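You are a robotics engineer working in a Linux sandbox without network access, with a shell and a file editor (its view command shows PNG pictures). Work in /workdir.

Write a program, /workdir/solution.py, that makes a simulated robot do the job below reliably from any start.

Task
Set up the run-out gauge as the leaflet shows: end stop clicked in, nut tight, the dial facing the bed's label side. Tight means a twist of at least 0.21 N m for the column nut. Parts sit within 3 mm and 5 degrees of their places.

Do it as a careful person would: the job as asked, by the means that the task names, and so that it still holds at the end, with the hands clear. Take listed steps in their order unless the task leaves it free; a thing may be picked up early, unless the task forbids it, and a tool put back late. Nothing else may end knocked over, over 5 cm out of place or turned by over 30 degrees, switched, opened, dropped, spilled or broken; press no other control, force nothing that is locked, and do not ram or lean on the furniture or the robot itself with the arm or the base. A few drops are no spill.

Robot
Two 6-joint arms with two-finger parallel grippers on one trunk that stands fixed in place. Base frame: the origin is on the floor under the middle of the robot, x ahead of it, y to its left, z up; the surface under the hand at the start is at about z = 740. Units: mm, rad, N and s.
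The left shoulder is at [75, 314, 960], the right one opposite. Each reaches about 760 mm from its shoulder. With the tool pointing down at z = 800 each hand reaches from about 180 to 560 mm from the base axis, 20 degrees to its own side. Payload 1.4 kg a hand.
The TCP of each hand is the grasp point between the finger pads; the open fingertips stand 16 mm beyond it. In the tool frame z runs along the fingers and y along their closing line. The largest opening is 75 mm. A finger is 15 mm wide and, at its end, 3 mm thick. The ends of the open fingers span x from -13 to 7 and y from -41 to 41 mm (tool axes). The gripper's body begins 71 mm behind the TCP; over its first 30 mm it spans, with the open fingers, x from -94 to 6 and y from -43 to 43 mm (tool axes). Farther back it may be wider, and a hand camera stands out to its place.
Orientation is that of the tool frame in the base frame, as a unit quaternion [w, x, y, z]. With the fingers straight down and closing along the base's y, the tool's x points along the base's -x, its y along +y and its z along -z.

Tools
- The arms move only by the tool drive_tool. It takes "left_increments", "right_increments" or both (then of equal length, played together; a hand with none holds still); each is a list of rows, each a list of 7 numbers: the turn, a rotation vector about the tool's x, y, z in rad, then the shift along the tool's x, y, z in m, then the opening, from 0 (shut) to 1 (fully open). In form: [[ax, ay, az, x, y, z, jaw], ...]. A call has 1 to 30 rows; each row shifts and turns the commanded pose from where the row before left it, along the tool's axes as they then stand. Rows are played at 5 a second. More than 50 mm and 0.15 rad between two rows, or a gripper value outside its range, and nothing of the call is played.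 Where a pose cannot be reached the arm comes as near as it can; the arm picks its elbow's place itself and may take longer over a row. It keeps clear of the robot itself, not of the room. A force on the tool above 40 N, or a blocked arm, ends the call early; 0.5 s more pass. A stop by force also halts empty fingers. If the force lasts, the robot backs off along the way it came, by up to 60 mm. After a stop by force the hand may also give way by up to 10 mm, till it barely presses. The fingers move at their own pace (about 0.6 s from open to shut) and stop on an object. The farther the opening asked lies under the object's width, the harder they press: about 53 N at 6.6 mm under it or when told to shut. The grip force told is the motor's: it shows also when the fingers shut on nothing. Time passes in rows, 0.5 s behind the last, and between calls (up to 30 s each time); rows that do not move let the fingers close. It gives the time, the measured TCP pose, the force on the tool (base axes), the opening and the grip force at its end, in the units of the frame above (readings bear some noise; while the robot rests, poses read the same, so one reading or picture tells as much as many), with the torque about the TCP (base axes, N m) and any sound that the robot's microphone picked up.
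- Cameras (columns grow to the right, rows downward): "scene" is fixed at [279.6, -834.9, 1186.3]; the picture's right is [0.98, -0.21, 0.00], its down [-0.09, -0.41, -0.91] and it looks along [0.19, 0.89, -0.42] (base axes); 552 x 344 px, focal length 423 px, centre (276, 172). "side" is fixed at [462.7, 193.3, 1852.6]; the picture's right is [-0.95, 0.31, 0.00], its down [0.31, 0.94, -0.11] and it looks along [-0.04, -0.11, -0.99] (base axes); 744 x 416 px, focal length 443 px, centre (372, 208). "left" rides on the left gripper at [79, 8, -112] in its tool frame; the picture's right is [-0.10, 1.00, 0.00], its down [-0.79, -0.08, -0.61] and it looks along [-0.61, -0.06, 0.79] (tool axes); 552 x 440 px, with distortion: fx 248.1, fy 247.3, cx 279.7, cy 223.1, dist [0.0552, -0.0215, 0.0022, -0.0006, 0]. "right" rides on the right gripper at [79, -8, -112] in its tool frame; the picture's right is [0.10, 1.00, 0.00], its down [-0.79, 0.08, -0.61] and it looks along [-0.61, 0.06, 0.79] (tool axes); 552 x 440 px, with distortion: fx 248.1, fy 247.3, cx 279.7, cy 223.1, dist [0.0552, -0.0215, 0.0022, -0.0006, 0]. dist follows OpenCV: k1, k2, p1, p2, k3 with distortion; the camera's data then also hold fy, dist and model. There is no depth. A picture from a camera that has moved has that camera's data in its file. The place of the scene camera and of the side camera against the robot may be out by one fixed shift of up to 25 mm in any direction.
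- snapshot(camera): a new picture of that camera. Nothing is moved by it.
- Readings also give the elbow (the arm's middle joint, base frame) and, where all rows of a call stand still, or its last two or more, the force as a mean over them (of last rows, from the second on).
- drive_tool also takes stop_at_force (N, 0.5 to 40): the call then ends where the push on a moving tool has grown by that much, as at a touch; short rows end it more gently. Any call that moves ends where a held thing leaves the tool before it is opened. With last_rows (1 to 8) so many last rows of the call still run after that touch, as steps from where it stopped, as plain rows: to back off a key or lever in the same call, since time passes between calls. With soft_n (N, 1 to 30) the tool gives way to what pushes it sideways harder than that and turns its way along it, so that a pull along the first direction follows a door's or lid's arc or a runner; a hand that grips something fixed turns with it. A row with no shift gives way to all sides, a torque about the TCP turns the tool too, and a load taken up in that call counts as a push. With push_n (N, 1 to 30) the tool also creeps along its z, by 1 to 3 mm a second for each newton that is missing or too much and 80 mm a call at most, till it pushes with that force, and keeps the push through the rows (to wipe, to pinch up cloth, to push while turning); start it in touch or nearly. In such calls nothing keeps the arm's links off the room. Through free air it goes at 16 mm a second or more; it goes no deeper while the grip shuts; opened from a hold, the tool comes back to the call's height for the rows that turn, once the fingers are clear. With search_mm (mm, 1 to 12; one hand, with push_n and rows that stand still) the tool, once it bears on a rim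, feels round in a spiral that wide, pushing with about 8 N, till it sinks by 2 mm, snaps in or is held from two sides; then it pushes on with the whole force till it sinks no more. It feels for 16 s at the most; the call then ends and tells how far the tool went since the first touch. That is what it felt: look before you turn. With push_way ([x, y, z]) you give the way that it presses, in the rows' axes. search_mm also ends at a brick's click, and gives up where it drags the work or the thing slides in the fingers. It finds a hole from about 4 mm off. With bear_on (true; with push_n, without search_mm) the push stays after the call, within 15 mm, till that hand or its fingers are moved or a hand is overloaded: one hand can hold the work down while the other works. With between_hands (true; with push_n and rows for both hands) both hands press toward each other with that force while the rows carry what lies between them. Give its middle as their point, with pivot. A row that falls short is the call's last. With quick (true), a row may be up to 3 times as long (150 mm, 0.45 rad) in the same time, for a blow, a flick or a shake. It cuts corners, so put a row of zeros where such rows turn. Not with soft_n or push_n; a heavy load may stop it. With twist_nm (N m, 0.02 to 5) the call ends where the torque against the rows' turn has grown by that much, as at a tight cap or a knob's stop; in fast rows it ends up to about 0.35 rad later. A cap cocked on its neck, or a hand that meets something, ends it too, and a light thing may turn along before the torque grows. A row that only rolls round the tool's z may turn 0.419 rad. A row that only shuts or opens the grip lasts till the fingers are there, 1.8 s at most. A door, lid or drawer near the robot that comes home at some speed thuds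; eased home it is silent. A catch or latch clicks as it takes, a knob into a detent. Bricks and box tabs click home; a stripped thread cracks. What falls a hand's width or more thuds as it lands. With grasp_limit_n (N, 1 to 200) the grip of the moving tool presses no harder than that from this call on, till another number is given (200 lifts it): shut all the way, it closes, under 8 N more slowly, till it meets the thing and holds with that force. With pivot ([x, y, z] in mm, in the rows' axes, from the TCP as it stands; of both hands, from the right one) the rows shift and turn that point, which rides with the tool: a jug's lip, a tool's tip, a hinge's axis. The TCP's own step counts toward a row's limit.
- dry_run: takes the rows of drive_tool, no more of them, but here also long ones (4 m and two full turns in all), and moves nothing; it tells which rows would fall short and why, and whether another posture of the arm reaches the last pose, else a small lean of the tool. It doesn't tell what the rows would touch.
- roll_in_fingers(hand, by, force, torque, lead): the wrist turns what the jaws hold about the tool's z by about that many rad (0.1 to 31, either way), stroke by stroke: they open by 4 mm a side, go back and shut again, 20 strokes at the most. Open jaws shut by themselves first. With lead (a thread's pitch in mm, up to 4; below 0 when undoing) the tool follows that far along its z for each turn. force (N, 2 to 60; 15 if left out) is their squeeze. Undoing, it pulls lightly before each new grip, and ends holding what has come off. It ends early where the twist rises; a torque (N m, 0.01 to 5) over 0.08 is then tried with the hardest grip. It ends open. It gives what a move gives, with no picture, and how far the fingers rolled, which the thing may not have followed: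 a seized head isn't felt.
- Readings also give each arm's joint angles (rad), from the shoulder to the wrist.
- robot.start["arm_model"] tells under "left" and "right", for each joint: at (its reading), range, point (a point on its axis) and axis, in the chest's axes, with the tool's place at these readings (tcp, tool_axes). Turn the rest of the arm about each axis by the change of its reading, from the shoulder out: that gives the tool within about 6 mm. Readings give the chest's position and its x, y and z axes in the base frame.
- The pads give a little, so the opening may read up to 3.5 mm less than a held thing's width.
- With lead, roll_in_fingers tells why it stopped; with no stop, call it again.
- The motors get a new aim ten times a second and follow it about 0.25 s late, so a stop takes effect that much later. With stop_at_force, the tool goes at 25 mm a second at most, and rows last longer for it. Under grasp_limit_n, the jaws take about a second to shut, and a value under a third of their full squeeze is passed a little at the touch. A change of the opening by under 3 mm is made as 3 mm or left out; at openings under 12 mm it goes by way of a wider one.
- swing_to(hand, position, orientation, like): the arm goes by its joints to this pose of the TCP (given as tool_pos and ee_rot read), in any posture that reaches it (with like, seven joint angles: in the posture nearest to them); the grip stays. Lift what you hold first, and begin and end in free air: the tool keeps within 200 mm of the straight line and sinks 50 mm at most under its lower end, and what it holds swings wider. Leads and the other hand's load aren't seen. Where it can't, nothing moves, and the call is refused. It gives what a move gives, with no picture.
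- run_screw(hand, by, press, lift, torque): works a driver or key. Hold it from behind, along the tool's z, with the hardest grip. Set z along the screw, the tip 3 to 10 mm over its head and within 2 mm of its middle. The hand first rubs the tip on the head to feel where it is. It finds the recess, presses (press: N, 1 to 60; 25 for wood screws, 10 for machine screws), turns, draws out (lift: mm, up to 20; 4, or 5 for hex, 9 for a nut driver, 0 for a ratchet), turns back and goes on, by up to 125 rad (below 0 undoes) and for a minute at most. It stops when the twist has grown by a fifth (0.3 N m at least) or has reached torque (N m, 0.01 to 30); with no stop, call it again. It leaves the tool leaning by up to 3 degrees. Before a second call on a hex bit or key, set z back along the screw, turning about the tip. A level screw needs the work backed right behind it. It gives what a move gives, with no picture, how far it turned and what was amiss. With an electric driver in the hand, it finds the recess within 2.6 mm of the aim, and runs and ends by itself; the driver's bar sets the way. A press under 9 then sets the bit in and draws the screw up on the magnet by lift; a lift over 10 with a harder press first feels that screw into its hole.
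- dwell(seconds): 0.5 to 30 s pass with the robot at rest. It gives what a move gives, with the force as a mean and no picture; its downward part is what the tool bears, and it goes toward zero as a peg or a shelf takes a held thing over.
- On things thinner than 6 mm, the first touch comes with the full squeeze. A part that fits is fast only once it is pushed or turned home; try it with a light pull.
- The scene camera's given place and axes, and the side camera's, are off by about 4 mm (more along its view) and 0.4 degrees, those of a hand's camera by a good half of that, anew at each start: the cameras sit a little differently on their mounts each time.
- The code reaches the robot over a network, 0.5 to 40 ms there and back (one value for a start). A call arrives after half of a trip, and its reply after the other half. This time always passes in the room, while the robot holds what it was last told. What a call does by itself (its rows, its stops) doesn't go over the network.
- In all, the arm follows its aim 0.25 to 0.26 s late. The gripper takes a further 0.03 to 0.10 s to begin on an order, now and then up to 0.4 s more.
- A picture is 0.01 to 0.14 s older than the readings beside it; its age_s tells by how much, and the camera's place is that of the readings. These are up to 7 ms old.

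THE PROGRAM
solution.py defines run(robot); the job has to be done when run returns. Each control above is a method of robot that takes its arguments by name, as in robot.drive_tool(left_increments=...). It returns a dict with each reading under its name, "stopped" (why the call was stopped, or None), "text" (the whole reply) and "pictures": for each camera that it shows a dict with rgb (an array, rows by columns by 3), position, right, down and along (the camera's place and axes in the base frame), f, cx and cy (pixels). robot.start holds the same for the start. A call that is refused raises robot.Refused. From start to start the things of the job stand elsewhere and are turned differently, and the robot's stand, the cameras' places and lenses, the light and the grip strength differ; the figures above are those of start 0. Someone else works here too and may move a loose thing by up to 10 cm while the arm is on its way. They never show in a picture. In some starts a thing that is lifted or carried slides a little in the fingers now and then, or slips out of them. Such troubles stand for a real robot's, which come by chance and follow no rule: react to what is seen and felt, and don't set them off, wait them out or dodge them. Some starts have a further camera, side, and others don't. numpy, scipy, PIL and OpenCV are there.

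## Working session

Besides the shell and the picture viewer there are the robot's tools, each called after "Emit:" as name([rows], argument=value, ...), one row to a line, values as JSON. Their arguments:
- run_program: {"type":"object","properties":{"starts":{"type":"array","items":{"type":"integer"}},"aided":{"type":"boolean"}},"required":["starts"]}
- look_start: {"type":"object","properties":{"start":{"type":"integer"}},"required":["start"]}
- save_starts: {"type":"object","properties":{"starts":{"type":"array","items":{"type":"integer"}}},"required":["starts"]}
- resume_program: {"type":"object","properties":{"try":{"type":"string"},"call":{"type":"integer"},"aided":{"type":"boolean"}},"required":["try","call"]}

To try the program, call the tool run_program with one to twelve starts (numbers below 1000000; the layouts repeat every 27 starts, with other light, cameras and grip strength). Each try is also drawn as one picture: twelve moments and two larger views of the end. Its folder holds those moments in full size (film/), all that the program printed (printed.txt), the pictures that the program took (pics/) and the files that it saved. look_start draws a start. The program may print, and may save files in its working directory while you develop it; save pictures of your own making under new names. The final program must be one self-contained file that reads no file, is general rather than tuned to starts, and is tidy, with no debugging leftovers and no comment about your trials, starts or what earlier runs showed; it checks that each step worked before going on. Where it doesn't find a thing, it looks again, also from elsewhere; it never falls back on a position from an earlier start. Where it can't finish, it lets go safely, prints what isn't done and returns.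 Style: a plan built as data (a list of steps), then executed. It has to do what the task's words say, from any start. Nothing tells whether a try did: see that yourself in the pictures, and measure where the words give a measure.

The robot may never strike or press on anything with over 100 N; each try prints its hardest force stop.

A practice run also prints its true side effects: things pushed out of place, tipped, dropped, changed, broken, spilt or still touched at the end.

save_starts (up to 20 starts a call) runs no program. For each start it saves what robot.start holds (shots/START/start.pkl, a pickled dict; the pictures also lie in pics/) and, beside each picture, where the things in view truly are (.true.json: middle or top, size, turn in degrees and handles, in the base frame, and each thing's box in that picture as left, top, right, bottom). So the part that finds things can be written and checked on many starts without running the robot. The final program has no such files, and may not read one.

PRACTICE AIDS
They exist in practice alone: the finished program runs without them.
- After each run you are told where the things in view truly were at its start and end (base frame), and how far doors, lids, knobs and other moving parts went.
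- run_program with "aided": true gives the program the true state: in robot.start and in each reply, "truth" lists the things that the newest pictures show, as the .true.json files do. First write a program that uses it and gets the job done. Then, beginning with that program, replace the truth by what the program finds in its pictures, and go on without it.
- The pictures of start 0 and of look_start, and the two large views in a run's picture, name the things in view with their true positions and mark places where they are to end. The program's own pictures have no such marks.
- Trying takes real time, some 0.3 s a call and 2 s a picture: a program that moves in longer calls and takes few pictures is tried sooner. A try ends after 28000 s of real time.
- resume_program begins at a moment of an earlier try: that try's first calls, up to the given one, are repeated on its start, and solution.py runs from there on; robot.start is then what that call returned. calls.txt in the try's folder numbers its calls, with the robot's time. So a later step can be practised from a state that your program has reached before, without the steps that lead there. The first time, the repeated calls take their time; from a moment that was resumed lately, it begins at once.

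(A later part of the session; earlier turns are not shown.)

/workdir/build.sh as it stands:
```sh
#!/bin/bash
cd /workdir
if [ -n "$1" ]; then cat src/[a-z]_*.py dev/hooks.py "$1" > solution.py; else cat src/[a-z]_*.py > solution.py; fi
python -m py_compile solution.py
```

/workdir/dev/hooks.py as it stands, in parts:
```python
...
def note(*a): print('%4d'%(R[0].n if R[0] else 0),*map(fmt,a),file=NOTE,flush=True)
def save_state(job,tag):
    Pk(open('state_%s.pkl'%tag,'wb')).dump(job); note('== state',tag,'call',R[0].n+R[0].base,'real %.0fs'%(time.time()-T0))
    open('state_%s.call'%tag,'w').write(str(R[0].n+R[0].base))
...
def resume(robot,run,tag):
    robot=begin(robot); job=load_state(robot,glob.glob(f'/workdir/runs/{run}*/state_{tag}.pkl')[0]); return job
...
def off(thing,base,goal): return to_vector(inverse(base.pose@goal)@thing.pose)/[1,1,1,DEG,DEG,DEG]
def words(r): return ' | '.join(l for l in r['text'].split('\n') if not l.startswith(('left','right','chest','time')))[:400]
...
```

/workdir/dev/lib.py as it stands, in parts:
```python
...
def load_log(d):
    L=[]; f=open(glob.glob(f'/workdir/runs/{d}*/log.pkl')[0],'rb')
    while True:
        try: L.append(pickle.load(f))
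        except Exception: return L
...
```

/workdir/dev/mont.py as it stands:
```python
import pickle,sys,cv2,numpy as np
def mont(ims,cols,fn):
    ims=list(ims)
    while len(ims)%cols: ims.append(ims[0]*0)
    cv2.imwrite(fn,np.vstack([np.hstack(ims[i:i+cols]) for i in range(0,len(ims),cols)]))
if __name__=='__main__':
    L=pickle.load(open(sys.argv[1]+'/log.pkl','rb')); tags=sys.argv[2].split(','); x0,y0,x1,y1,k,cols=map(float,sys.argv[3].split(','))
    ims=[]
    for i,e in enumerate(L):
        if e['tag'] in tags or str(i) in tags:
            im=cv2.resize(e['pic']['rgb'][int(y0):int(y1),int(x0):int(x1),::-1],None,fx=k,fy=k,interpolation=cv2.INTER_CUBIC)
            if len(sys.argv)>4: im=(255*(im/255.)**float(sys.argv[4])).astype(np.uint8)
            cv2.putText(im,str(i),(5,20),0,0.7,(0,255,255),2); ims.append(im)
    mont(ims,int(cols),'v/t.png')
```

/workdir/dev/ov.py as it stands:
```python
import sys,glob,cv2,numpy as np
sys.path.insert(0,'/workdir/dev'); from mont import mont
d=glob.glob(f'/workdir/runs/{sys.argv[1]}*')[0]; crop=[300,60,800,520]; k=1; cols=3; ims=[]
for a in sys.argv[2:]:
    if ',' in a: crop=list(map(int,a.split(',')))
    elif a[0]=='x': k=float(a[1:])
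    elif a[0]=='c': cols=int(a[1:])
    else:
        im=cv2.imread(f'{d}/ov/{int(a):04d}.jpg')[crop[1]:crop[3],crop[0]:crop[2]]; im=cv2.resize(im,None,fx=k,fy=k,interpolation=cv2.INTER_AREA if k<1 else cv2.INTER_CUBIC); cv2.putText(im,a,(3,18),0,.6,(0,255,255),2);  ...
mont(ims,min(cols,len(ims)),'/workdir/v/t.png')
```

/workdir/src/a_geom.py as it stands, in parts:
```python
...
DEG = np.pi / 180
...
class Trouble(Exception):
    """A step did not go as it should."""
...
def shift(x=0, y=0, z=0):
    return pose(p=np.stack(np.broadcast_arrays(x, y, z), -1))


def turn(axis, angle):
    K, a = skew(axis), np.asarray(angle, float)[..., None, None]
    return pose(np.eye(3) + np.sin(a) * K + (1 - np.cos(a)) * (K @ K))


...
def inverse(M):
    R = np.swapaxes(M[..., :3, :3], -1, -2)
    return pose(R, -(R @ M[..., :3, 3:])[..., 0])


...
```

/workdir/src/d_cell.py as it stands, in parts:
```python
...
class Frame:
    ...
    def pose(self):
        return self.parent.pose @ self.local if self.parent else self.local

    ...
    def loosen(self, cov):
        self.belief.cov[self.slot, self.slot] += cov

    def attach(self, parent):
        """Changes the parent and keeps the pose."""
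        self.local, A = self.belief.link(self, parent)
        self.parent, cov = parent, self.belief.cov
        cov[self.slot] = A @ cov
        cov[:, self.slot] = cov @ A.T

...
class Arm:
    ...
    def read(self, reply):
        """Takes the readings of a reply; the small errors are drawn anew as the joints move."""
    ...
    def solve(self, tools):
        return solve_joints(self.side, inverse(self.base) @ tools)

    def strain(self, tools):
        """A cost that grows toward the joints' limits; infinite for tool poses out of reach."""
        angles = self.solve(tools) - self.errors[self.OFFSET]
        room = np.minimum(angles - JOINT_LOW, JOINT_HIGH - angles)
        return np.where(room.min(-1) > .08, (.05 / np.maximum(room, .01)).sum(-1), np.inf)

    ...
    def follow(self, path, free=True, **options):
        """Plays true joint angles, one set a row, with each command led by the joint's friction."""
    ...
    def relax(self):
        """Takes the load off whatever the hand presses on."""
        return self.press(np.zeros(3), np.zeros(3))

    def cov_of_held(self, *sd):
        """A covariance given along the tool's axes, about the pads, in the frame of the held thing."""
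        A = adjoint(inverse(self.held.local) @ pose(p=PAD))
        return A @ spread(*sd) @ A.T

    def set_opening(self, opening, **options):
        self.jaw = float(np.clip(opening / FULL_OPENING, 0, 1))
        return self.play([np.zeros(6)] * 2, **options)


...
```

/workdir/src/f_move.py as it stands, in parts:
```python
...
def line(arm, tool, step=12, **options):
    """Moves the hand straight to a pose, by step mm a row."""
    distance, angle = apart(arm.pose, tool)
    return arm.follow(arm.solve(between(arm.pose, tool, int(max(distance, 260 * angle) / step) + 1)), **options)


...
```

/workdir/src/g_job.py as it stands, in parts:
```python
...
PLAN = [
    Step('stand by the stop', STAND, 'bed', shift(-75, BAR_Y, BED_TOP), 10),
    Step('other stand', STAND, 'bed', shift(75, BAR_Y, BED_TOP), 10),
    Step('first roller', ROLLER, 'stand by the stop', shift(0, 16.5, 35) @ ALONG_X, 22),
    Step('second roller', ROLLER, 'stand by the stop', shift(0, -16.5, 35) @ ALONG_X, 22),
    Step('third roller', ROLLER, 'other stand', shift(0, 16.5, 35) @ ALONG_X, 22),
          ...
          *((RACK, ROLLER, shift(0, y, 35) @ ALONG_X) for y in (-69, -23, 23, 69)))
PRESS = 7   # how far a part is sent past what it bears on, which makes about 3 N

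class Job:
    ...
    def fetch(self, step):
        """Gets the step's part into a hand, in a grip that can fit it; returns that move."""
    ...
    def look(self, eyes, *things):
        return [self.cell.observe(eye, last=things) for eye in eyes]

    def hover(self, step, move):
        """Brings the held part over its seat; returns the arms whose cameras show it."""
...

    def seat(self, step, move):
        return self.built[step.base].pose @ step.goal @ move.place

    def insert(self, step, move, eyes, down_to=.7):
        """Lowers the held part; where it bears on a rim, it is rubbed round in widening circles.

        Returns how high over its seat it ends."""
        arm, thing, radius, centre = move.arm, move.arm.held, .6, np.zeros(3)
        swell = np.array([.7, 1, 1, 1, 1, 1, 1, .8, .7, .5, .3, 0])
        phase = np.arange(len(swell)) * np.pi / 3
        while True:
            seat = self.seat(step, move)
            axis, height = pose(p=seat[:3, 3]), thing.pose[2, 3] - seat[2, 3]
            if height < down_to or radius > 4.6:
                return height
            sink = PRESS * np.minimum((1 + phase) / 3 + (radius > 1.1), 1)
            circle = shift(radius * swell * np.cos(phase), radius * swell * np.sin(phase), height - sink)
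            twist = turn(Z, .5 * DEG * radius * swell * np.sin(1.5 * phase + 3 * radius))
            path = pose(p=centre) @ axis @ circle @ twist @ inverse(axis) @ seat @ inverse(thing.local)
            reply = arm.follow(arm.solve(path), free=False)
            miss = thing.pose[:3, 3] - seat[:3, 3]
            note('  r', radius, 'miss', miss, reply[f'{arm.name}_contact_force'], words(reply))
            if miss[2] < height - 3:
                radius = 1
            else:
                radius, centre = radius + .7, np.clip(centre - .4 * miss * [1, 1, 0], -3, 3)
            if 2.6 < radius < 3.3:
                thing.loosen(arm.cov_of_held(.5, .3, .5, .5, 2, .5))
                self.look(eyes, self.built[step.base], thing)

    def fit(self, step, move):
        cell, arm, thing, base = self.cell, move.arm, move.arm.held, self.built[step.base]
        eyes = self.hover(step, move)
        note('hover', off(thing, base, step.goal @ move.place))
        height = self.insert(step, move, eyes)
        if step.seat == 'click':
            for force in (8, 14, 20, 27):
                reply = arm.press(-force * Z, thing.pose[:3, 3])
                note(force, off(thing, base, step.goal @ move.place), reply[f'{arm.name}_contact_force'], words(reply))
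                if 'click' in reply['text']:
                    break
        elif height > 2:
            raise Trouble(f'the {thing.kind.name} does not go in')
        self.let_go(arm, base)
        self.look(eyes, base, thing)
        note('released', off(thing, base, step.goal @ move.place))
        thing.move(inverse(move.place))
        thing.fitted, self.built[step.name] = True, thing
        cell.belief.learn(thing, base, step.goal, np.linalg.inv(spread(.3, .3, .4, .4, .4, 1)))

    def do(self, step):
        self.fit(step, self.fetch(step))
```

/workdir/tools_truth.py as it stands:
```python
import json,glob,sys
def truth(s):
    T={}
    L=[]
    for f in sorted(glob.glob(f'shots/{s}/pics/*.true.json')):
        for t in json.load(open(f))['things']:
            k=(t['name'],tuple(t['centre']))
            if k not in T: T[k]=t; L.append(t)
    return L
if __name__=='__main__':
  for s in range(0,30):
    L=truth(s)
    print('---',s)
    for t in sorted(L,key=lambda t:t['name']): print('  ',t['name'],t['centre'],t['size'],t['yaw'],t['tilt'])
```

Emit:
run_program(starts=[3])

```text
start 3: the program ran to its end; ended at 313 s after 218 calls; force stops 0; side effects: runout roller is still touched; picture: runs/019_start3/film.png
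truly, at the start (base frame, mm): gauge bed middle [443.0, 79.0, 763.0], turned -81.0 degrees; roller stand middle [481.0, 448.0, 760.0], turned -8.0 degrees; roller stand middle [293.0, 236.0, 760.0], turned -113.0 degrees; steel roller middle [412.0, 282.0, 775.0], turned -81.0 degrees; steel roller middle [458.0, 290.0, 775.0], turned -81.0 degrees; steel roller middle [503.0, 297.0, 775.0], turned -81.0 degrees; steel roller middle [548.0, 305.0, 775.0], turned -81.0 degrees; square column middle [546.0, -205.0, 808.0], turned -70.0 degrees; test bar middle [306.0, 61.0, 764.0], turned -85.0 degrees; dial arm middle [354.0, -113.0, 747.0], turned -175.0 degrees; small dial indicator middle [416.0, -209.0, 749.0], turned -116.0 degrees; brass end stop middle [525.0, -146.0, 805.0], turned -70.0 degrees; column nut middle [300.0, -125.0, 747.0], turned 82.0 degrees; nylon bar rest middle [306.0, 61.0, 753.0], turned -85.0 degrees; nylon roller holder middle [480.0, 293.0, 760.0], turned -81.0 degrees; nylon gauge holder middle [546.0, -205.0, 761.0], turned -70.0 degrees
truly, at the end (base frame, mm): gauge bed middle [443.0, 79.0, 763.0], turned -81.0 degrees; roller stand middle [433.0, 2.0, 778.0], turned -81.0 degrees; roller stand middle [410.0, 150.0, 778.0], turned -81.0 degrees; steel roller middle [426.0, 153.0, 793.0], turned -81.0 degrees; steel roller middle [393.0, 147.0, 793.0], turned -81.0 degrees; steel roller middle [450.0, 5.0, 793.0], turned -81.0 degrees; steel roller middle [417.0, -2.0, 814.0], turned -81.0 degrees; square column middle [546.0, -205.0, 808.0], turned -70.0 degrees; test bar middle [306.0, 61.0, 764.0], turned -85.0 degrees; dial arm middle [354.0, -113.0, 747.0], turned -175.0 degrees; small dial indicator middle [416.0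, -209.0, 749.0], turned -116.0 degrees; brass end stop middle [525.0, -146.0, 805.0], turned -70.0 degrees; column nut middle [300.0, -125.0, 747.0], turned 82.0 degrees; nylon bar rest middle [306.0, 61.0, 753.0], turned -85.0 degrees; nylon gauge holder middle [546.0, -205.0, 761.0], turned -70.0 degrees; nylon roller holder middle [479.0, 293.0, 760.0], turned -81.0 degrees
self.fetch(step))
    ~~~~~~~~^^^^^^^^^^^^^^^^^^^^^^^^
  File "solution.py", line 1656, in fit
    raise Trouble(f'the {thing.kind.name} does not go in')
<run_path>.Trouble: the roller does not go in
```

```bash
cd /workdir && grep -v ' see ' runs/019*/notes.txt | cut -c1-150 | head -70; grep ' see ' runs/019*/notes.txt | tail -12
```

```text
  20 == state 0 call 20 real 26s
  20 pick roller stand left cost 1.06 tilt 0 w 27.00 at [296.3 239.7 760.8]
  33 held, off plan [-0.1 -2.7 1.0 -1.0 0.2 0.1] opening 26.50
  41 hover [0.9 2.4 11.5 0.5 -0.3 -0.1]
  42   r 0.60 miss [0.4 -0.1 5.5] [-0.6 -0.3 -1.0] 
  43   r 1 miss [0.4 0.7 0.0] [0.8 0.3 -0.4] 
  48 released [0.6 -0.3 -0.4 -0.6 -0.2 0.3]
  48 == state 1 call 48 real 63s
  48 pick roller stand left cost 1.36 tilt 10 w 27.00 at [486.5 460.1 760.7]
  62 held, off plan [-0.1 -1.2 1.4 -0.6 0.3 0.9] opening 26.80
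  70 hover [3.6 -0.3 12.5 0.3 -0.4 -0.1]
  71   r 0.60 miss [1.5 0.9 10.4] [-2.2 2.2 0.8] 
  72   r 1.30 miss [2.2 1.4 9.6] [-1.3 0.6 1.9] 
  73   r 2.00 miss [0.5 0.3 3.8] [1.5 -0.4 -1.2] 
  74   r 1 miss [0.7 -0.3 -0.4] [-3.6 2.7 1.6] 
  79 released [-0.1 -0.5 -0.5 -0.8 -0.0 0.0]
  79 == state 2 call 79 real 128s
  79 pick roller left cost 1.38 tilt 3 w 40.00 at [421.4 292.8 775.5]
  92 held, off plan [-1.6 -0.2 -0.1 -0.1 0.4 1.3] opening 39.20
 100 hover [-24.9 2.6 -1.1 0.1 0.4 -0.1]
 101   r 0.60 miss [0.5 -0.5 21.8] [0.5 -0.5 -0.1] 
 102   r 1 miss [0.9 -0.2 21.4] [-0.3 0.5 2.2] 
 103   r 1.70 miss [0.0 -0.1 20.6] [-3.7 1.2 1.8] 
 104   r 2.40 miss [0.4 -0.4 21.0] [1.9 -0.3 3.5] 
 107   r 3.10 miss [0.3 -0.5 21.1] [-1.7 0.0 2.0] 
 108   r 3.80 miss [0.4 -0.5 21.2] [-2.5 1.3 1.5] 
 109   r 4.50 miss [-1.0 0.7 13.7] [-1.0 -0.2 -1.9] 
 110   r 1 miss [-0.5 0.5 7.0] [-1.4 -0.3 -1.0] 
 111   r 1 miss [0.1 0.6 1.3] [1.4 -0.9 -0.7] 
 112   r 1 miss [0.3 0.3 0.9] [-1.8 0.5 3.5] 
 113   r 1.70 miss [0.3 0.2 0.6] [-1.1 0.0 2.5] 
 118 released [-0.4 0.3 -0.4 -0.4 0.5 -0.0]
 118 == state 3 call 118 real 217s
 118 pick roller left cost 1.39 tilt 7 w 40.00 at [464.3 301.5 775.3]
 132 held, off plan [-0.4 -0.6 -0.0 -0.2 -0.3 -2.7] opening 39.20
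 140 hover [-24.7 -4.4 -0.0 -0.2 0.2 0.6]
 141   r 0.60 miss [-0.5 -0.7 19.0] [-2.0 1.0 -0.9] 
 142   r 1 miss [0.1 0.4 11.5] [-1.1 0.9 -0.1] 
 143   r 1 miss [-0.1 0.6 4.7] [-2.3 0.9 -1.8] 
 144   r 1 miss [-0.0 0.5 0.5] [-1.0 -0.2 0.2] 
 149 released [-0.2 0.0 -0.2 -0.1 0.1 -0.5]
 149 == state 4 call 149 real 257s
 149 pick roller left cost 1.67 tilt 11 w 40.00 at [509.4 309.3 775.2]
 164 held, off plan [0.5 -1.4 0.1 -0.3 -0.7 -2.8] opening 39.20
 172 hover [-23.5 -0.4 -0.2 0.1 0.7 -0.6]
 173   r 0.60 miss [0.3 0.2 16.5] [4.0 -2.0 -0.2] 
 174   r 1 miss [-0.1 0.1 9.5] [-0.4 0.9 -0.7] 
 175   r 1 miss [-0.3 0.2 2.5] [-1.0 0.5 -0.1] 
 176   r 1 miss [-0.0 0.1 0.3] [-1.4 0.6 -0.4] 
 181 released [-0.6 0.3 -0.4 -0.1 -0.4 -0.5]
 181 == state 5 call 181 real 298s
 181 pick roller left cost 1.71 tilt 19 w 40.00 at [554.9 317.5 774.6]
 202 held, off plan [2.1 -1.8 -0.1 0.2 0.3 0.9] opening 39.00
 210 hover [-22.4 -4.9 -1.5 -0.1 0.4 -0.2]
 211   r 0.60 miss [0.5 -0.5 21.3] [0.3 0.5 1.5] 
 212   r 1.30 miss [0.9 0.1 20.9] [3.4 -3.3 3.9] 
 213   r 2.00 miss [0.7 -0.1 20.5] [2.0 -1.5 1.7] 
 216   r 2.70 miss [0.7 -1.3 21.9] [-0.6 -0.7 4.2] 
 217   r 3.40 miss [0.7 -0.9 21.8] [-1.8 1.2 3.0] 
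 218   r 4.10 miss [0.4 -0.4 21.5] [0.6 -1.2 2.3] 
 218 Traceback (most recent call last):
  File "solution.py", line 1739, in run
    try: f(robot)
         ~^^^^^^^
  File "solution.py", line 1755, in run
    job.do(step); save_state(job,i+1)
    ~~~~~~^^^^^^
  File "solution.py", line 1665, in do
    self.fit(step, self.fetch(step))
    ~~~~~~~~^^^^^^^^^^^^^^^^^^^^^^^^
 185    see l roller 0.75/0.94 d1.2
 189    see l roller 0.77/0.93 d0.8
 192    see l roller 0.78/0.93 d0.6
 196    see l roller 0.71/0.93 d1.8
 202    see l roller 0.62/0.85 d0.7
 204    see l roller 0.80/0.86 d2.5
 206    see l stand 0.73/0.59 d0.4 roller 0.70/0.85 d0.5
 207    see r stand 0.78/0.84 d0.9 roller 0.85/0.45 d4.4
 209    see l stand 0.73/0.60 d0.7 roller 0.71/0.86 d0.7
 210    see r stand 0.72/0.75 d0.9 roller 0.79/0.41 d0.5
 214    see l stand 0.76/0.65 d1.4 roller 0.75/0.85 d1.6
 215    see r stand 0.72/0.75 d0.6 roller 0.86/0.40 d1.0
```

```bash
cd /workdir && python dev/ov.py 019 105 106 214 215 c2 380,130,780,470 x1.3
```

```text
(no output)
```

View /workdir/v/t.png

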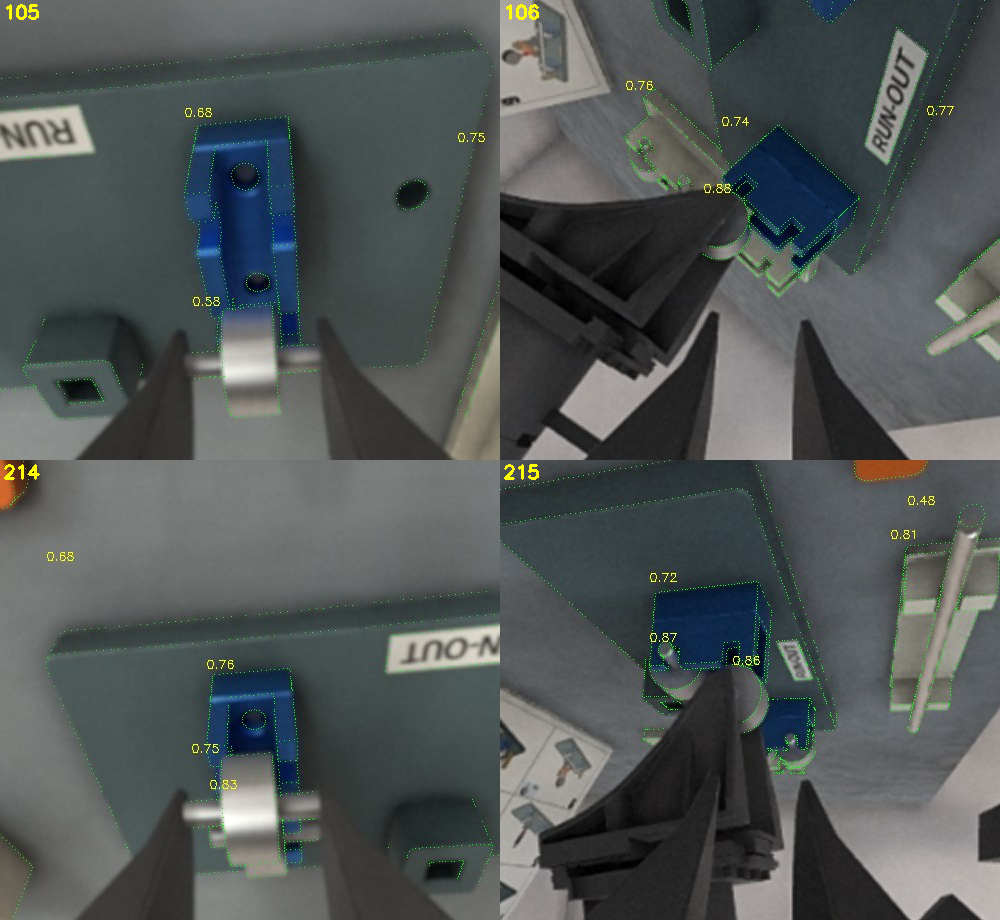

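```bash
cd /workdir
python - <<'E'
p='src/g_job.py'; s=open(p).read()
a=s.index("    def insert(self"); b=s.index("    def fit(self")
s=s[:a]+'''    def insert(self, step, move, eyes, down_to=1.2):
        """Lowers the held part; where it bears on a rim, it is lifted and tried anew in a widening pattern.

        Returns how high over its seat it ends."""
        arm, thing, misses, centre = move.arm, move.arm.held, 0, np.zeros(3)
        phase = np.arange(10) * np.pi / 3
        while True:
            seat = self.seat(step, move)
            axis, height = pose(p=seat[:3, 3]), thing.pose[2, 3] - seat[2, 3]
            if height < down_to or misses > 20:
                return height
            aim = centre + .55 * np.sqrt(misses) * turn(Z, 2.4 * misses)[:3, 0]
            heights = height + (np.r_[2, 2, np.linspace(1, -PRESS, 8)] if misses else np.linspace(-2, -PRESS, 10))
            circle = shift(.7 * np.cos(phase + misses), .7 * np.sin(phase + misses), heights)
            twist = turn(Z, DEG * min(.3 * misses, 1.5) * np.sin(1.3 * phase + 2 * misses))
            path = pose(p=aim) @ axis @ circle @ twist @ inverse(axis) @ seat @ inverse(thing.local)
            reply = arm.follow(arm.solve(path), free=False)
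            miss = thing.pose[:3, 3] - seat[:3, 3]
            note('  peck', misses, 'aim', aim[:2], 'miss', miss, reply[f'{arm.name}_contact_force'], words(reply))
            if miss[2] < height - 3:
                misses, centre = 0, (centre + miss * [1, 1, 0]) / 2
            else:
                misses += 1
                if misses % 7 == 0:
                    thing.loosen(arm.cov_of_held(.5, .3, .5, .5, 2, .5))
                    self.look(eyes, self.built[step.base], thing)

'''+s[b:]
open(p,'w').write(s)
E
cat > dev/r4.py <<'E'
@guarded
def run(robot):
    job=resume(robot,'019',5); cell=job.cell; step=PLAN[5]
    move=job.fetch(step); arm=move.arm; thing=arm.held; base=job.built[step.base]
    eyes=job.hover(step,move)
    for k in range(10):
        job.insert(step,move,eyes); arm.relax()
        note('end',off(thing,base,step.goal@move.place))
        line(arm,shift(z=step.depth+8)@job.seat(step,move)@inverse(thing.local),4,free=False)
        job.look(eyes,base,thing)
        line(arm,shift(z=step.depth+4)@job.seat(step,move)@inverse(thing.local),4)
        job.look(eyes,base,thing)
E
./build.sh dev/r4.py
```

```text
(no output)
```

Emit:
resume_program(try="019_start3", call=181)

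```text
start 3: the program ran to its end; ended at 459 s after 138 calls; force stops 0; side effects: runout roller is still touched; picture: runs/020_start3/film.png
truly, at the start (base frame, mm): gauge bed middle [443.0, 79.0, 763.0], turned -81.0 degrees; roller stand middle [481.0, 448.0, 760.0], turned -8.0 degrees; roller stand middle [293.0, 236.0, 760.0], turned -113.0 degrees; steel roller middle [412.0, 282.0, 775.0], turned -81.0 degrees; steel roller middle [458.0, 290.0, 775.0], turned -81.0 degrees; steel roller middle [503.0, 297.0, 775.0], turned -81.0 degrees; steel roller middle [548.0, 305.0, 775.0], turned -81.0 degrees; square column middle [546.0, -205.0, 808.0], turned -70.0 degrees; test bar middle [306.0, 61.0, 764.0], turned -85.0 degrees; dial arm middle [354.0, -113.0, 747.0], turned -175.0 degrees; small dial indicator middle [416.0, -209.0, 749.0], turned -116.0 degrees; brass end stop middle [525.0, -146.0, 805.0], turned -70.0 degrees; column nut middle [300.0, -125.0, 747.0], turned 82.0 degrees; nylon bar rest middle [306.0, 61.0, 753.0], turned -85.0 degrees; nylon roller holder middle [480.0, 293.0, 760.0], turned -81.0 degrees; nylon gauge holder middle [546.0, -205.0, 761.0], turned -70.0 degrees
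truly, at the end (base frame, mm): gauge bed middle [443.0, 79.0, 763.0], turned -81.0 degrees; roller stand middle [433.0, 1.0, 778.0], turned -81.0 degrees; roller stand middle [410.0, 150.0, 778.0], turned -81.0 degrees; steel roller middle [426.0, 153.0, 793.0], turned -81.0 degrees; steel roller middle [393.0, 147.0, 793.0], turned -81.0 degrees; steel roller middle [449.0, 4.0, 793.0], turned -81.0 degrees; steel roller middle [417.0, -2.0, 819.0], turned -81.0 degrees; square column middle [546.0, -205.0, 808.0], turned -70.0 degrees; test bar middle [306.0, 61.0, 764.0], turned -85.0 degrees; dial arm middle [354.0, -113.0, 747.0], turned -175.0 degrees; small dial indicator middle [416.0, -209.0, 749.0], turned -116.0 degrees; brass end stop middle [525.0, -146.0, 805.0], turned -70.0 degrees; column nut middle [300.0, -125.0, 747.0], turned 82.0 degrees; nylon bar rest middle [306.0, 61.0, 753.0], turned -85.0 degrees; nylon gauge holder middle [546.0, -205.0, 761.0], turned -70.0 degrees; nylon roller holder middle [478.0, 294.0, 760.0], turned -81.0 degrees
```

```bash
cd /workdir && grep -v ' see ' runs/020*/notes.txt | cut -c1-150 | awk '/peck/{printf "%s:%s,%s,%s ", $3,$8,$9,$10; next} {print}' | head -70
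```

```text
   0 pick roller left cost 1.71 tilt 19 w 40.00 at [554.9 317.5 774.6]
  15 held, off plan [0.2 0.1 0.0 -0.0 -0.0 -0.5] opening 39.20
0:[-1.4,-0.1,16.9] 0:[-1.4,-0.5,7.1] 0:[-0.4,-0.4,0.8]   27 end [-0.4 -1.0 0.3 -0.1 0.1 0.2]
0:[-0.8,-0.7,17.2] 0:[-1.8,-0.6,7.8] 0:[-1.3,-0.7,0.6]   37 end [-0.8 -1.0 0.6 0.0 0.2 0.3]
0:[0.1,0.5,19.9] 0:[-2.0,0.2,9.3] 0:[-0.5,0.3,0.5]   47 end [-1.9 -0.4 -0.0 0.1 0.3 0.3]
0:[-0.8,0.5,21.4] 0:[-1.6,0.3,20.5] 1:[-0.4,-1.9,21.0] 2:[0.2,-3.2,21.2] 3:[0.8,0.3,13.3] 0:[-0.6,-0.5,4.8] 0:[-1.1,-0.5,0.3]   61 end [-0.4 -1.2 0.4 0.1 0.1 -0.1]
0:[-1.1,0.2,16.8] 0:[-2.5,-0.3,8.5] 0:[-0.8,-1.0,0.6]   71 end [-0.6 -0.7 1.0 -0.1 0.2 0.0]
0:[1.3,-1.3,21.4] 0:[0.4,-3.3,20.7] 1:[0.4,-4.7,20.4] 2:[0.6,-4.5,20.3] 3:[0.6,-1.5,20.2] 4:[0.8,0.4,12.0] 0:[-0.7,-0.5,3.5] 0:[-0.4,-0.6,0.4]   86 end [-0.8 -0.3 -0.1 -0.0 0.1 -0.0]
0:[-0.7,0.4,21.4] 0:[-2.7,-0.8,13.1] 0:[-1.3,-0.6,8.2] 0:[-1.2,-0.9,2.4] 0:[-0.6,-1.2,0.6]   98 end [-0.9 -1.0 1.2 -0.0 -0.2 0.3]
0:[-0.9,0.9,21.2] 0:[-0.5,-0.4,20.8] 1:[-1.2,-1.3,13.7] 0:[-2.1,-1.3,7.4] 0:[-1.2,-1.5,0.6]  110 end [-1.0 -1.1 1.3 -0.1 -0.1 0.4]
0:[-0.7,0.7,21.4] 0:[-2.9,-0.4,11.9] 0:[-0.9,-1.2,6.6] 0:[-1.0,-1.6,0.4]  121 end [-1.7 -1.3 1.6 0.1 0.2 -0.1]
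0:[-0.9,-0.6,20.8] 0:[-1.0,-0.2,11.9] 0:[-0.7,-0.8,4.4] 0:[-0.8,-1.3,0.1]  132 end [-0.5 -0.8 1.2 0.0 0.1 -0.1]
```

```bash
cd /workdir && python - <<'E'
p='src/g_job.py'; s=open(p).read()
s=s.replace("if miss[2] < height - 3:","if miss[2] < min(height - 3, step.depth - 3):")
s=s.replace("""    def seat(self, step, move):
        return self.built[step.base].pose @ step.goal @ move.place
""","""    def seat(self, step, move):
        \"\"\"Where the part is lowered to.\"\"\"
        return self.built[step.base].pose @ shift(x=SLIDE * (step.seat == 'slide')) @ step.goal @ move.place
""")
s=s.replace("""        elif height > 2:
            raise Trouble(f'the {thing.kind.name} does not go in')
""","""        elif height > 2:
            raise Trouble(f'the {thing.kind.name} does not go in')
        if step.seat == 'slide':
            for x in (-2, -5, -8):
                reply = line(arm, base.pose @ shift(x=x) @ step.goal @ move.place @ inverse(thing.local), 2, free=False)
                note(x, off(thing, base, step.goal @ move.place), reply[f'{arm.name}_contact_force'], words(reply))
""")
s=s.replace("PRESS = 7 ","SLIDE = 5   # how far from the end stop the bar is laid down\nPRESS = 7 ")
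open(p,'w').write(s)
E
cat > dev/r4.py <<'E'
@guarded
def run(robot):
    job=resume(robot,'019',5)
    for i,step in list(enumerate(PLAN))[5:10]:
        job.do(step); save_state(job,i+1)
E
./build.sh dev/r4.py
```

```text
(no output)
```

Emit:
resume_program(try="019_start3", call=181)

```text
start 3: the program ran to its end; ended at 504 s after 175 calls; force stops 0; side effects: none; picture: runs/021_start3/film.png
truly, at the start (base frame, mm): gauge bed middle [443.0, 79.0, 763.0], turned -81.0 degrees; roller stand middle [481.0, 448.0, 760.0], turned -8.0 degrees; roller stand middle [293.0, 236.0, 760.0], turned -113.0 degrees; steel roller middle [412.0, 282.0, 775.0], turned -81.0 degrees; steel roller middle [458.0, 290.0, 775.0], turned -81.0 degrees; steel roller middle [503.0, 297.0, 775.0], turned -81.0 degrees; steel roller middle [548.0, 305.0, 775.0], turned -81.0 degrees; square column middle [546.0, -205.0, 808.0], turned -70.0 degrees; test bar middle [306.0, 61.0, 764.0], turned -85.0 degrees; dial arm middle [354.0, -113.0, 747.0], turned -175.0 degrees; small dial indicator middle [416.0, -209.0, 749.0], turned -116.0 degrees; brass end stop middle [525.0, -146.0, 805.0], turned -70.0 degrees; column nut middle [300.0, -125.0, 747.0], turned 82.0 degrees; nylon bar rest middle [306.0, 61.0, 753.0], turned -85.0 degrees; nylon roller holder middle [480.0, 293.0, 760.0], turned -81.0 degrees; nylon gauge holder middle [546.0, -205.0, 761.0], turned -70.0 degrees
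truly, at the end (base frame, mm): gauge bed middle [443.0, 79.0, 763.0], turned -81.0 degrees; roller stand middle [433.0, 2.0, 778.0], turned -81.0 degrees; roller stand middle [410.0, 150.0, 778.0], turned -81.0 degrees; steel roller middle [426.0, 153.0, 793.0], turned -81.0 degrees; steel roller middle [393.0, 148.0, 793.0], turned -81.0 degrees; steel roller middle [450.0, 5.0, 793.0], turned -81.0 degrees; steel roller middle [416.0, -1.0, 793.0], turned -81.0 degrees; square column middle [479.0, 85.0, 812.0], turned -81.0 degrees; test bar middle [421.0, 76.0, 805.0], turned -81.0 degrees; dial arm middle [450.0, 81.0, 840.0], turned -81.0 degrees; small dial indicator middle [416.0, -209.0, 749.0], turned -116.0 degrees; brass end stop middle [401.0, 203.0, 781.0], turned -22.0 degrees; column nut middle [300.0, -125.0, 747.0], turned 82.0 degrees; nylon bar rest middle [306.0, 61.0, 753.0], turned -85.0 degrees; nylon roller holder middle [479.0, 294.0, 760.0], turned -81.0 degrees; nylon gauge holder middle [542.0, -206.0, 761.0], turned -70.0 degrees
```

```bash
cd /workdir && cat > dev/n.sh <<'E'
#!/bin/bash
# compact notes of a run
for d in /workdir/runs/$1*; do echo "# $(basename $d)"; grep -v ' see ' $d/notes.txt | cut -c1-170 | awk '/peck/{printf "%s:%s,%s,%s ", $3,$8,$9,$10; next} {print}'; done
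E
chmod +x dev/n.sh; dev/n.sh 021
```

```text
# 021_start3
   0 pick roller left cost 1.71 tilt 19 w 40.00 at [554.9 317.5 774.6]
  18 held, off plan [-2.6 1.3 0.0 0.1 -0.4 0.5] opening 39.20
  26 hover [-23.9 -5.0 -0.1 -0.3 0.3 1.7]
0:[-1.3,-0.9,22.1] 1:[-1.2,0.5,21.7] 2:[-0.6,-1.2,21.8] 3:[0.3,0.2,21.3] 4:[-0.1,0.4,20.6] 5:[0.8,-0.2,12.4] 0:[-1.8,-0.2,3.2] 0:[-1.3,-0.9,-0.0]   39 released [-0.5 0.0 0.4 1.1 -0.3 -0.3]
  39 == state 6 call 220 real 65s
  39 pick end stop right cost 2.55 tilt 40 w 15.00 at [532.7 -136.8 804.8]
  52 held, off plan [-0.1 -1.3 1.1 -0.5 0.2 0.0] opening 14.00
  60 hover [0.6 -3.4 12.6 -0.8 -0.3 -0.1]
0:[-1.3,0.8,4.1] 0:[-0.6,1.2,2.0] 1:[-0.9,0.7,1.4] 2:[-1.1,1.3,1.4] 3:[0.0,0.6,2.1] 4:[-1.5,1.6,1.1]   67 8 [-1.7 -1.5 -0.7 -0.4 0.0 1.4] [2.1 2.4 9.4] 
  68 14 [-0.7 -5.0 -5.1 -0.9 -0.3 1.5] [-3.0 -4.2 17.6] heard: snap
  69 20 [-0.8 -10.5 -13.2 -2.3 -0.3 1.8] [-3.8 -4.9 24.6] 
  70 27 [-1.2 -0.0 -0.9 0.6 -0.2 1.5] [-3.6 -5.7 -0.2] stops so far: 1 | stopped in row 5 (right hand): the arm was blocked; the commanded pose is now the measured one
  75 released [0.4 0.3 0.5 0.4 -0.3 1.2]
  75 == state 7 call 256 real 141s
  75 pick column right cost 2.02 tilt 30 w 19.00 at [554.3 -194.8 807.1]
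  93 held, off plan [-0.2 -2.1 -1.5 -1.3 0.2 0.2] opening 18.50
 101 hover [3.4 -4.0 26.7 -1.0 -1.0 -0.1]
0:[-1.0,-0.1,12.5] 0:[-0.4,-1.0,-0.3]  108 released [0.2 0.1 -0.1 0.4 0.1 -0.1]
 108 == state 8 call 289 real 183s
 108 pick test bar left cost 1.21 tilt 5 w 9.00 at [314.7 68.1 764.6]
 126 held, off plan [2.5 0.4 1.1 -1.3 -11.7 0.1] opening 8.00
 131 hover [-15.1 1.2 4.8 0.5 1.0 -0.7]
0:[-2.9,0.2,4.1] 0:[0.1,1.3,-3.4]  134 -2 [1.4 -1.0 0.4 0.3 -0.6 -0.1] [-2.0 1.4 -0.8] stops so far: 1
 135 -5 [0.9 -0.5 0.1 0.4 -0.8 -0.1] [0.6 -2.4 -0.9] stops so far: 1
 136 -8 [-0.2 -0.7 -0.1 0.5 -1.4 0.2] [0.3 -1.9 -1.2] stops so far: 1
 140 released [2.1 -0.0 1.2 0.1 1.3 -0.0]
 140 == state 9 call 321 real 229s
 143 pick dial arm left cost 1.95 tilt 10 w 26.00 at [362.5 -102.5 747.0]
 158 held, off plan [0.2 0.8 0.8 0.1 -0.3 -0.1] opening 25.20
 166 hover [-1.9 0.1 33.7 -0.3 0.7 0.2]
0:[-1.5,0.6,23.8] 0:[-2.3,1.6,12.9] 0:[-0.3,-0.1,4.7] 0:[-0.3,0.1,-0.8]  175 released [-0.6 0.4 -1.4 1.8 0.5 -0.2]
 175 == state 10 call 356 real 280s
```

```bash
cd /workdir && ls runs/021_start3 runs/021_start3/film; grep ' see ' runs/021*/notes.txt | awk '$1>108' | cut -c1-100; python - <<'E'
import sys; sys.argv=['x']; exec(open('/workdir/dev/lib.py').read())
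L=load_log('021')
print(L[68][2].keys(), L[68][2].get('heard'), L[68][2].get('sound'))
E
```

```text
runs/021_start3:
calls.txt
film
film.png
log.pkl
notes.txt
ov
pics
printed.txt
solution.py
state_10.call
state_10.pkl
state_6.call
state_6.pkl
state_7.call
state_7.pkl
state_8.call
state_8.pkl
state_9.call
state_9.pkl

runs/021_start3/film:
00_262s.png
01_276s.png
02_292s.png
03_326s.png
04_346s.png
05_365s.png
06_385s.png
07_406s.png
08_427s.png
09_474s.png
10_501s.png
11_504s.png
 112    see l bar 0.63/0.83 d4.9
 114    see l bar 0.61/0.72 d0.8
 116    see l bar 0.54/0.64 d0.6
 120    see l bar 0.52/0.56 d1.2
 126    see l bar 0.78/0.40 d26.3
 128    see l bar 0.81/0.39 d20.0
 129    see l bed 0.52/0.47 d0.3 bar 0.82/0.39 d4.1
 131    see l bed 0.59/0.45 d2.6 bar 0.81/0.40 d1.8
 140    see l bed 0.59/0.49 d1.2 bar 0.85/0.76 d8.1
 143    see r arm 0.95/1.00 d1.8
 147    see l arm 0.96/1.00 d1.3
 149    see l arm 0.94/1.00 d0.8
 152    see l arm 0.93/1.00 d0.8
 155    see l arm 0.86/1.00 d1.1
 158    see l arm 0.88/0.81 d1.2
 160    see l arm 0.87/0.80 d0.6
 162    see l column none arm 0.86/0.80 d0.2
 163    see r column 0.75/0.80 d1.6 arm 0.82/0.70 d1.5
 165    see l column none arm 0.88/0.81 d0.2
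 166    see r column 0.77/0.75 d0.2 arm 0.82/0.73 d0.5
 174    see l column 0.59/0.18 d0.6 arm 0.79/0.96 d1.3
 175    see r column 0.78/0.50 d0.1 arm 0.84/0.95 d1.5
dict_keys(['stopped', 'text', 'time', 'left_tool_pos', 'left_ee_rot', 'left_contact_force', 'left_torque', 'left_grip_width', 'left_finger_force', 'left_joint angles', 'left_elbow', 'right_tool_pos', 'right_ee_rot', 'right_contact_force', 'right_torque', 'right_grip_width', 'right_finger_force', 'right_joint angles', 'right_elbow', "right joints allow a turn about the tool's z of", 'chest position', 'chest axes', 'heard', 'pictures']) snap None
```

```bash
cd /workdir && python dev/ov.py 021 130 131 139 140 174 175 c3 0,0,1104,880 x0.5
```

```text
[ WARN:0@0.010] global loadsave.cpp:275 findDecoder imread_('/workdir/runs/021_start3/ov/0130.jpg'): can't open/read file: check file path/integrity
Traceback (most recent call last):
  File "/workdir/dev/ov.py", line 9, in <module>
    im=cv2.imread(f'{d}/ov/{int(a):04d}.jpg')[crop[1]:crop[3],crop[0]:crop[2]]; im=cv2.resize(im,None,fx=k,fy=k,interpolation=cv2.INTER_AREA if k<1 else cv2.INTER_CUBIC); cv2.putText(im,a,(3,18),0,.6,(0,255,255),2); ims.append(im)
       ~~~~~~~~~~~~~~~~~~~~~~~~~~~~~~~~~~~~~~^^^^^^^^^^^^^^^^^^^^^^^^^^^^^^^^^
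TypeError: 'NoneType' object is not subscriptable
```

View /workdir/v/t.png

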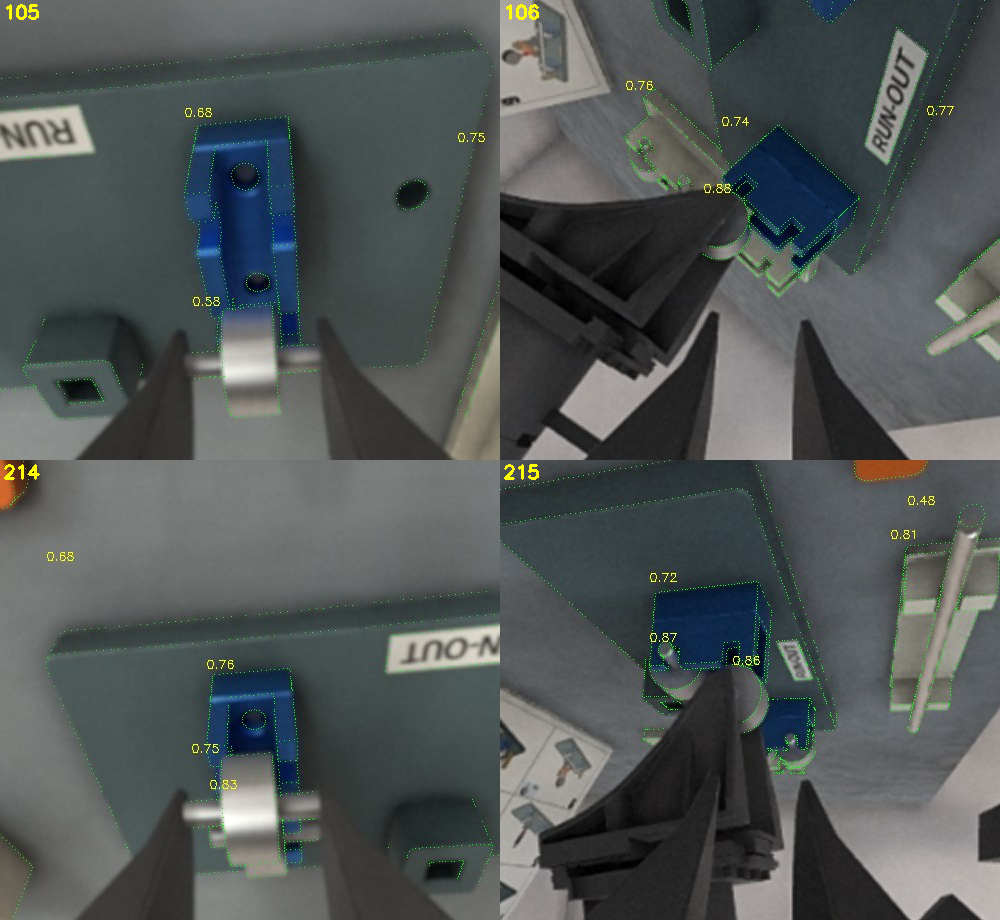

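```bash
cd /workdir && python dev/ov.py 021 126 131 140 175 c2 0,0,1104,880 x0.6
```

```text
(no output)
```

View /workdir/v/t.png

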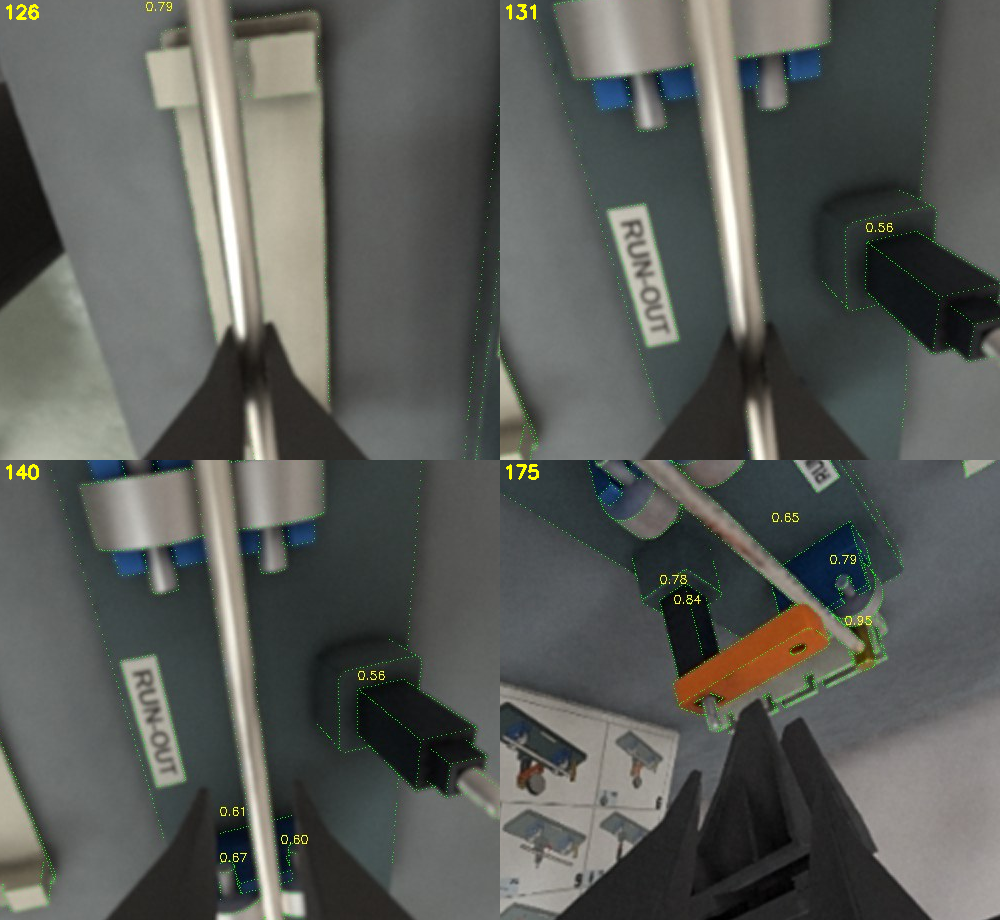

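```bash
cd /workdir && cat > dev/r5.py <<'E'
@guarded
def run(robot):
    job=resume(robot,'021',10); cell=job.cell; step=PLAN[10]
    move=job.fetch(step); arm=move.arm; thing=arm.held; base=job.built[step.base]; goal=step.goal@move.place
    eyes=job.hover(step,move); note('hover',off(thing,base,goal))
    for h in (14,8,2):
        r=line(arm,shift(z=h)@job.seat(step,move)@inverse(thing.local),2,free=False); note(h,off(thing,base,goal),r[arm.name+'_contact_force'],words(r))
    arm.relax()
    job.look(eyes,base,thing); note('looked',off(thing,base,goal))
    seat=job.seat(step,move); axis=pose(p=seat[:3,3]); hold=inverse(thing.local)
    def tool(a,h): return axis@shift(z=h)@turn(Z,a)@inverse(axis)@seat@hold
    A=np.arange(-180,181,10)*DEG; ok=np.isfinite(arm.strain(tool(A,5))); note('range',(A[ok]/DEG).round())
    hi=A[ok].max(); lo=A[ok].min(); a=0; total=0
    for k in range(14):
        h=off(thing,base,goal)[2]
        As=np.linspace(a,lo,int((a-lo)/.12)+2)[1:]
        r=arm.follow(arm.solve(tool(As,h-3)),free=False,twist_nm=.3); total+=a-lo
        note('turned %.0f'%(total/DEG),off(thing,base,goal),r[arm.name+'_contact_force'],str(r[arm.name+'_torque']),words(r))
        arm.relax()
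        thing.loosen(arm.cov_of_held(.3,.1,.3,.3,1,.3)); job.look(eyes,base,thing); note('looked',off(thing,base,goal))
        if r['stopped']: break
        thing.attach(base); arm.held=None; arm.set_opening(38)
        h=off(thing,base,goal)[2]
        arm.follow(arm.solve(tool(np.linspace(lo,hi,int((hi-lo)/.12)+2)[1:],h))); a=hi
        arm.set_opening(0); thing.attach(arm); arm.held=thing; thing.loosen(arm.cov_of_held(.3,.5,.3,.3,1,.3))
    save_state(job,'n')
E
./build.sh dev/r5.py
```

```text
(no output)
```

Emit:
resume_program(try="021_start3", call=356)

```text
start 3: the program ran to its end; ended at 734 s after 125 calls; force stops 0; side effects: runout nut is still touched; picture: runs/022_start3/film.png
truly, at the start (base frame, mm): gauge bed middle [443.0, 79.0, 763.0], turned -81.0 degrees; roller stand middle [481.0, 448.0, 760.0], turned -8.0 degrees; roller stand middle [293.0, 236.0, 760.0], turned -113.0 degrees; steel roller middle [412.0, 282.0, 775.0], turned -81.0 degrees; steel roller middle [458.0, 290.0, 775.0], turned -81.0 degrees; steel roller middle [503.0, 297.0, 775.0], turned -81.0 degrees; steel roller middle [548.0, 305.0, 775.0], turned -81.0 degrees; square column middle [546.0, -205.0, 808.0], turned -70.0 degrees; test bar middle [306.0, 61.0, 764.0], turned -85.0 degrees; dial arm middle [354.0, -113.0, 747.0], turned -175.0 degrees; small dial indicator middle [416.0, -209.0, 749.0], turned -116.0 degrees; brass end stop middle [525.0, -146.0, 805.0], turned -70.0 degrees; column nut middle [300.0, -125.0, 747.0], turned 82.0 degrees; nylon bar rest middle [306.0, 61.0, 753.0], turned -85.0 degrees; nylon roller holder middle [480.0, 293.0, 760.0], turned -81.0 degrees; nylon gauge holder middle [546.0, -205.0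, 761.0], turned -70.0 degrees
truly, at the end (base frame, mm): gauge bed middle [443.0, 79.0, 763.0], turned -81.0 degrees; roller stand middle [433.0, 2.0, 778.0], turned -81.0 degrees; roller stand middle [410.0, 150.0, 778.0], turned -81.0 degrees; steel roller middle [426.0, 153.0, 793.0], turned -81.0 degrees; steel roller middle [393.0, 148.0, 793.0], turned -81.0 degrees; steel roller middle [450.0, 5.0, 793.0], turned -81.0 degrees; steel roller middle [416.0, -1.0, 793.0], turned -81.0 degrees; square column middle [479.0, 85.0, 812.0], turned -81.0 degrees; test bar middle [421.0, 76.0, 805.0], turned -81.0 degrees; dial arm middle [450.0, 80.0, 841.0], turned -81.0 degrees; small dial indicator middle [416.0, -209.0, 749.0], turned -116.0 degrees; brass end stop middle [401.0, 203.0, 781.0], turned -22.0 degrees; column nut middle [479.0, 85.0, 855.0], turned 107.0 degrees; nylon bar rest middle [306.0, 61.0, 753.0], turned -85.0 degrees; nylon roller holder middle [479.0, 294.0, 760.0], turned -81.0 degrees; nylon gauge holder middle [542.0, -206.0, 761.0], turned -70.0 degrees
```

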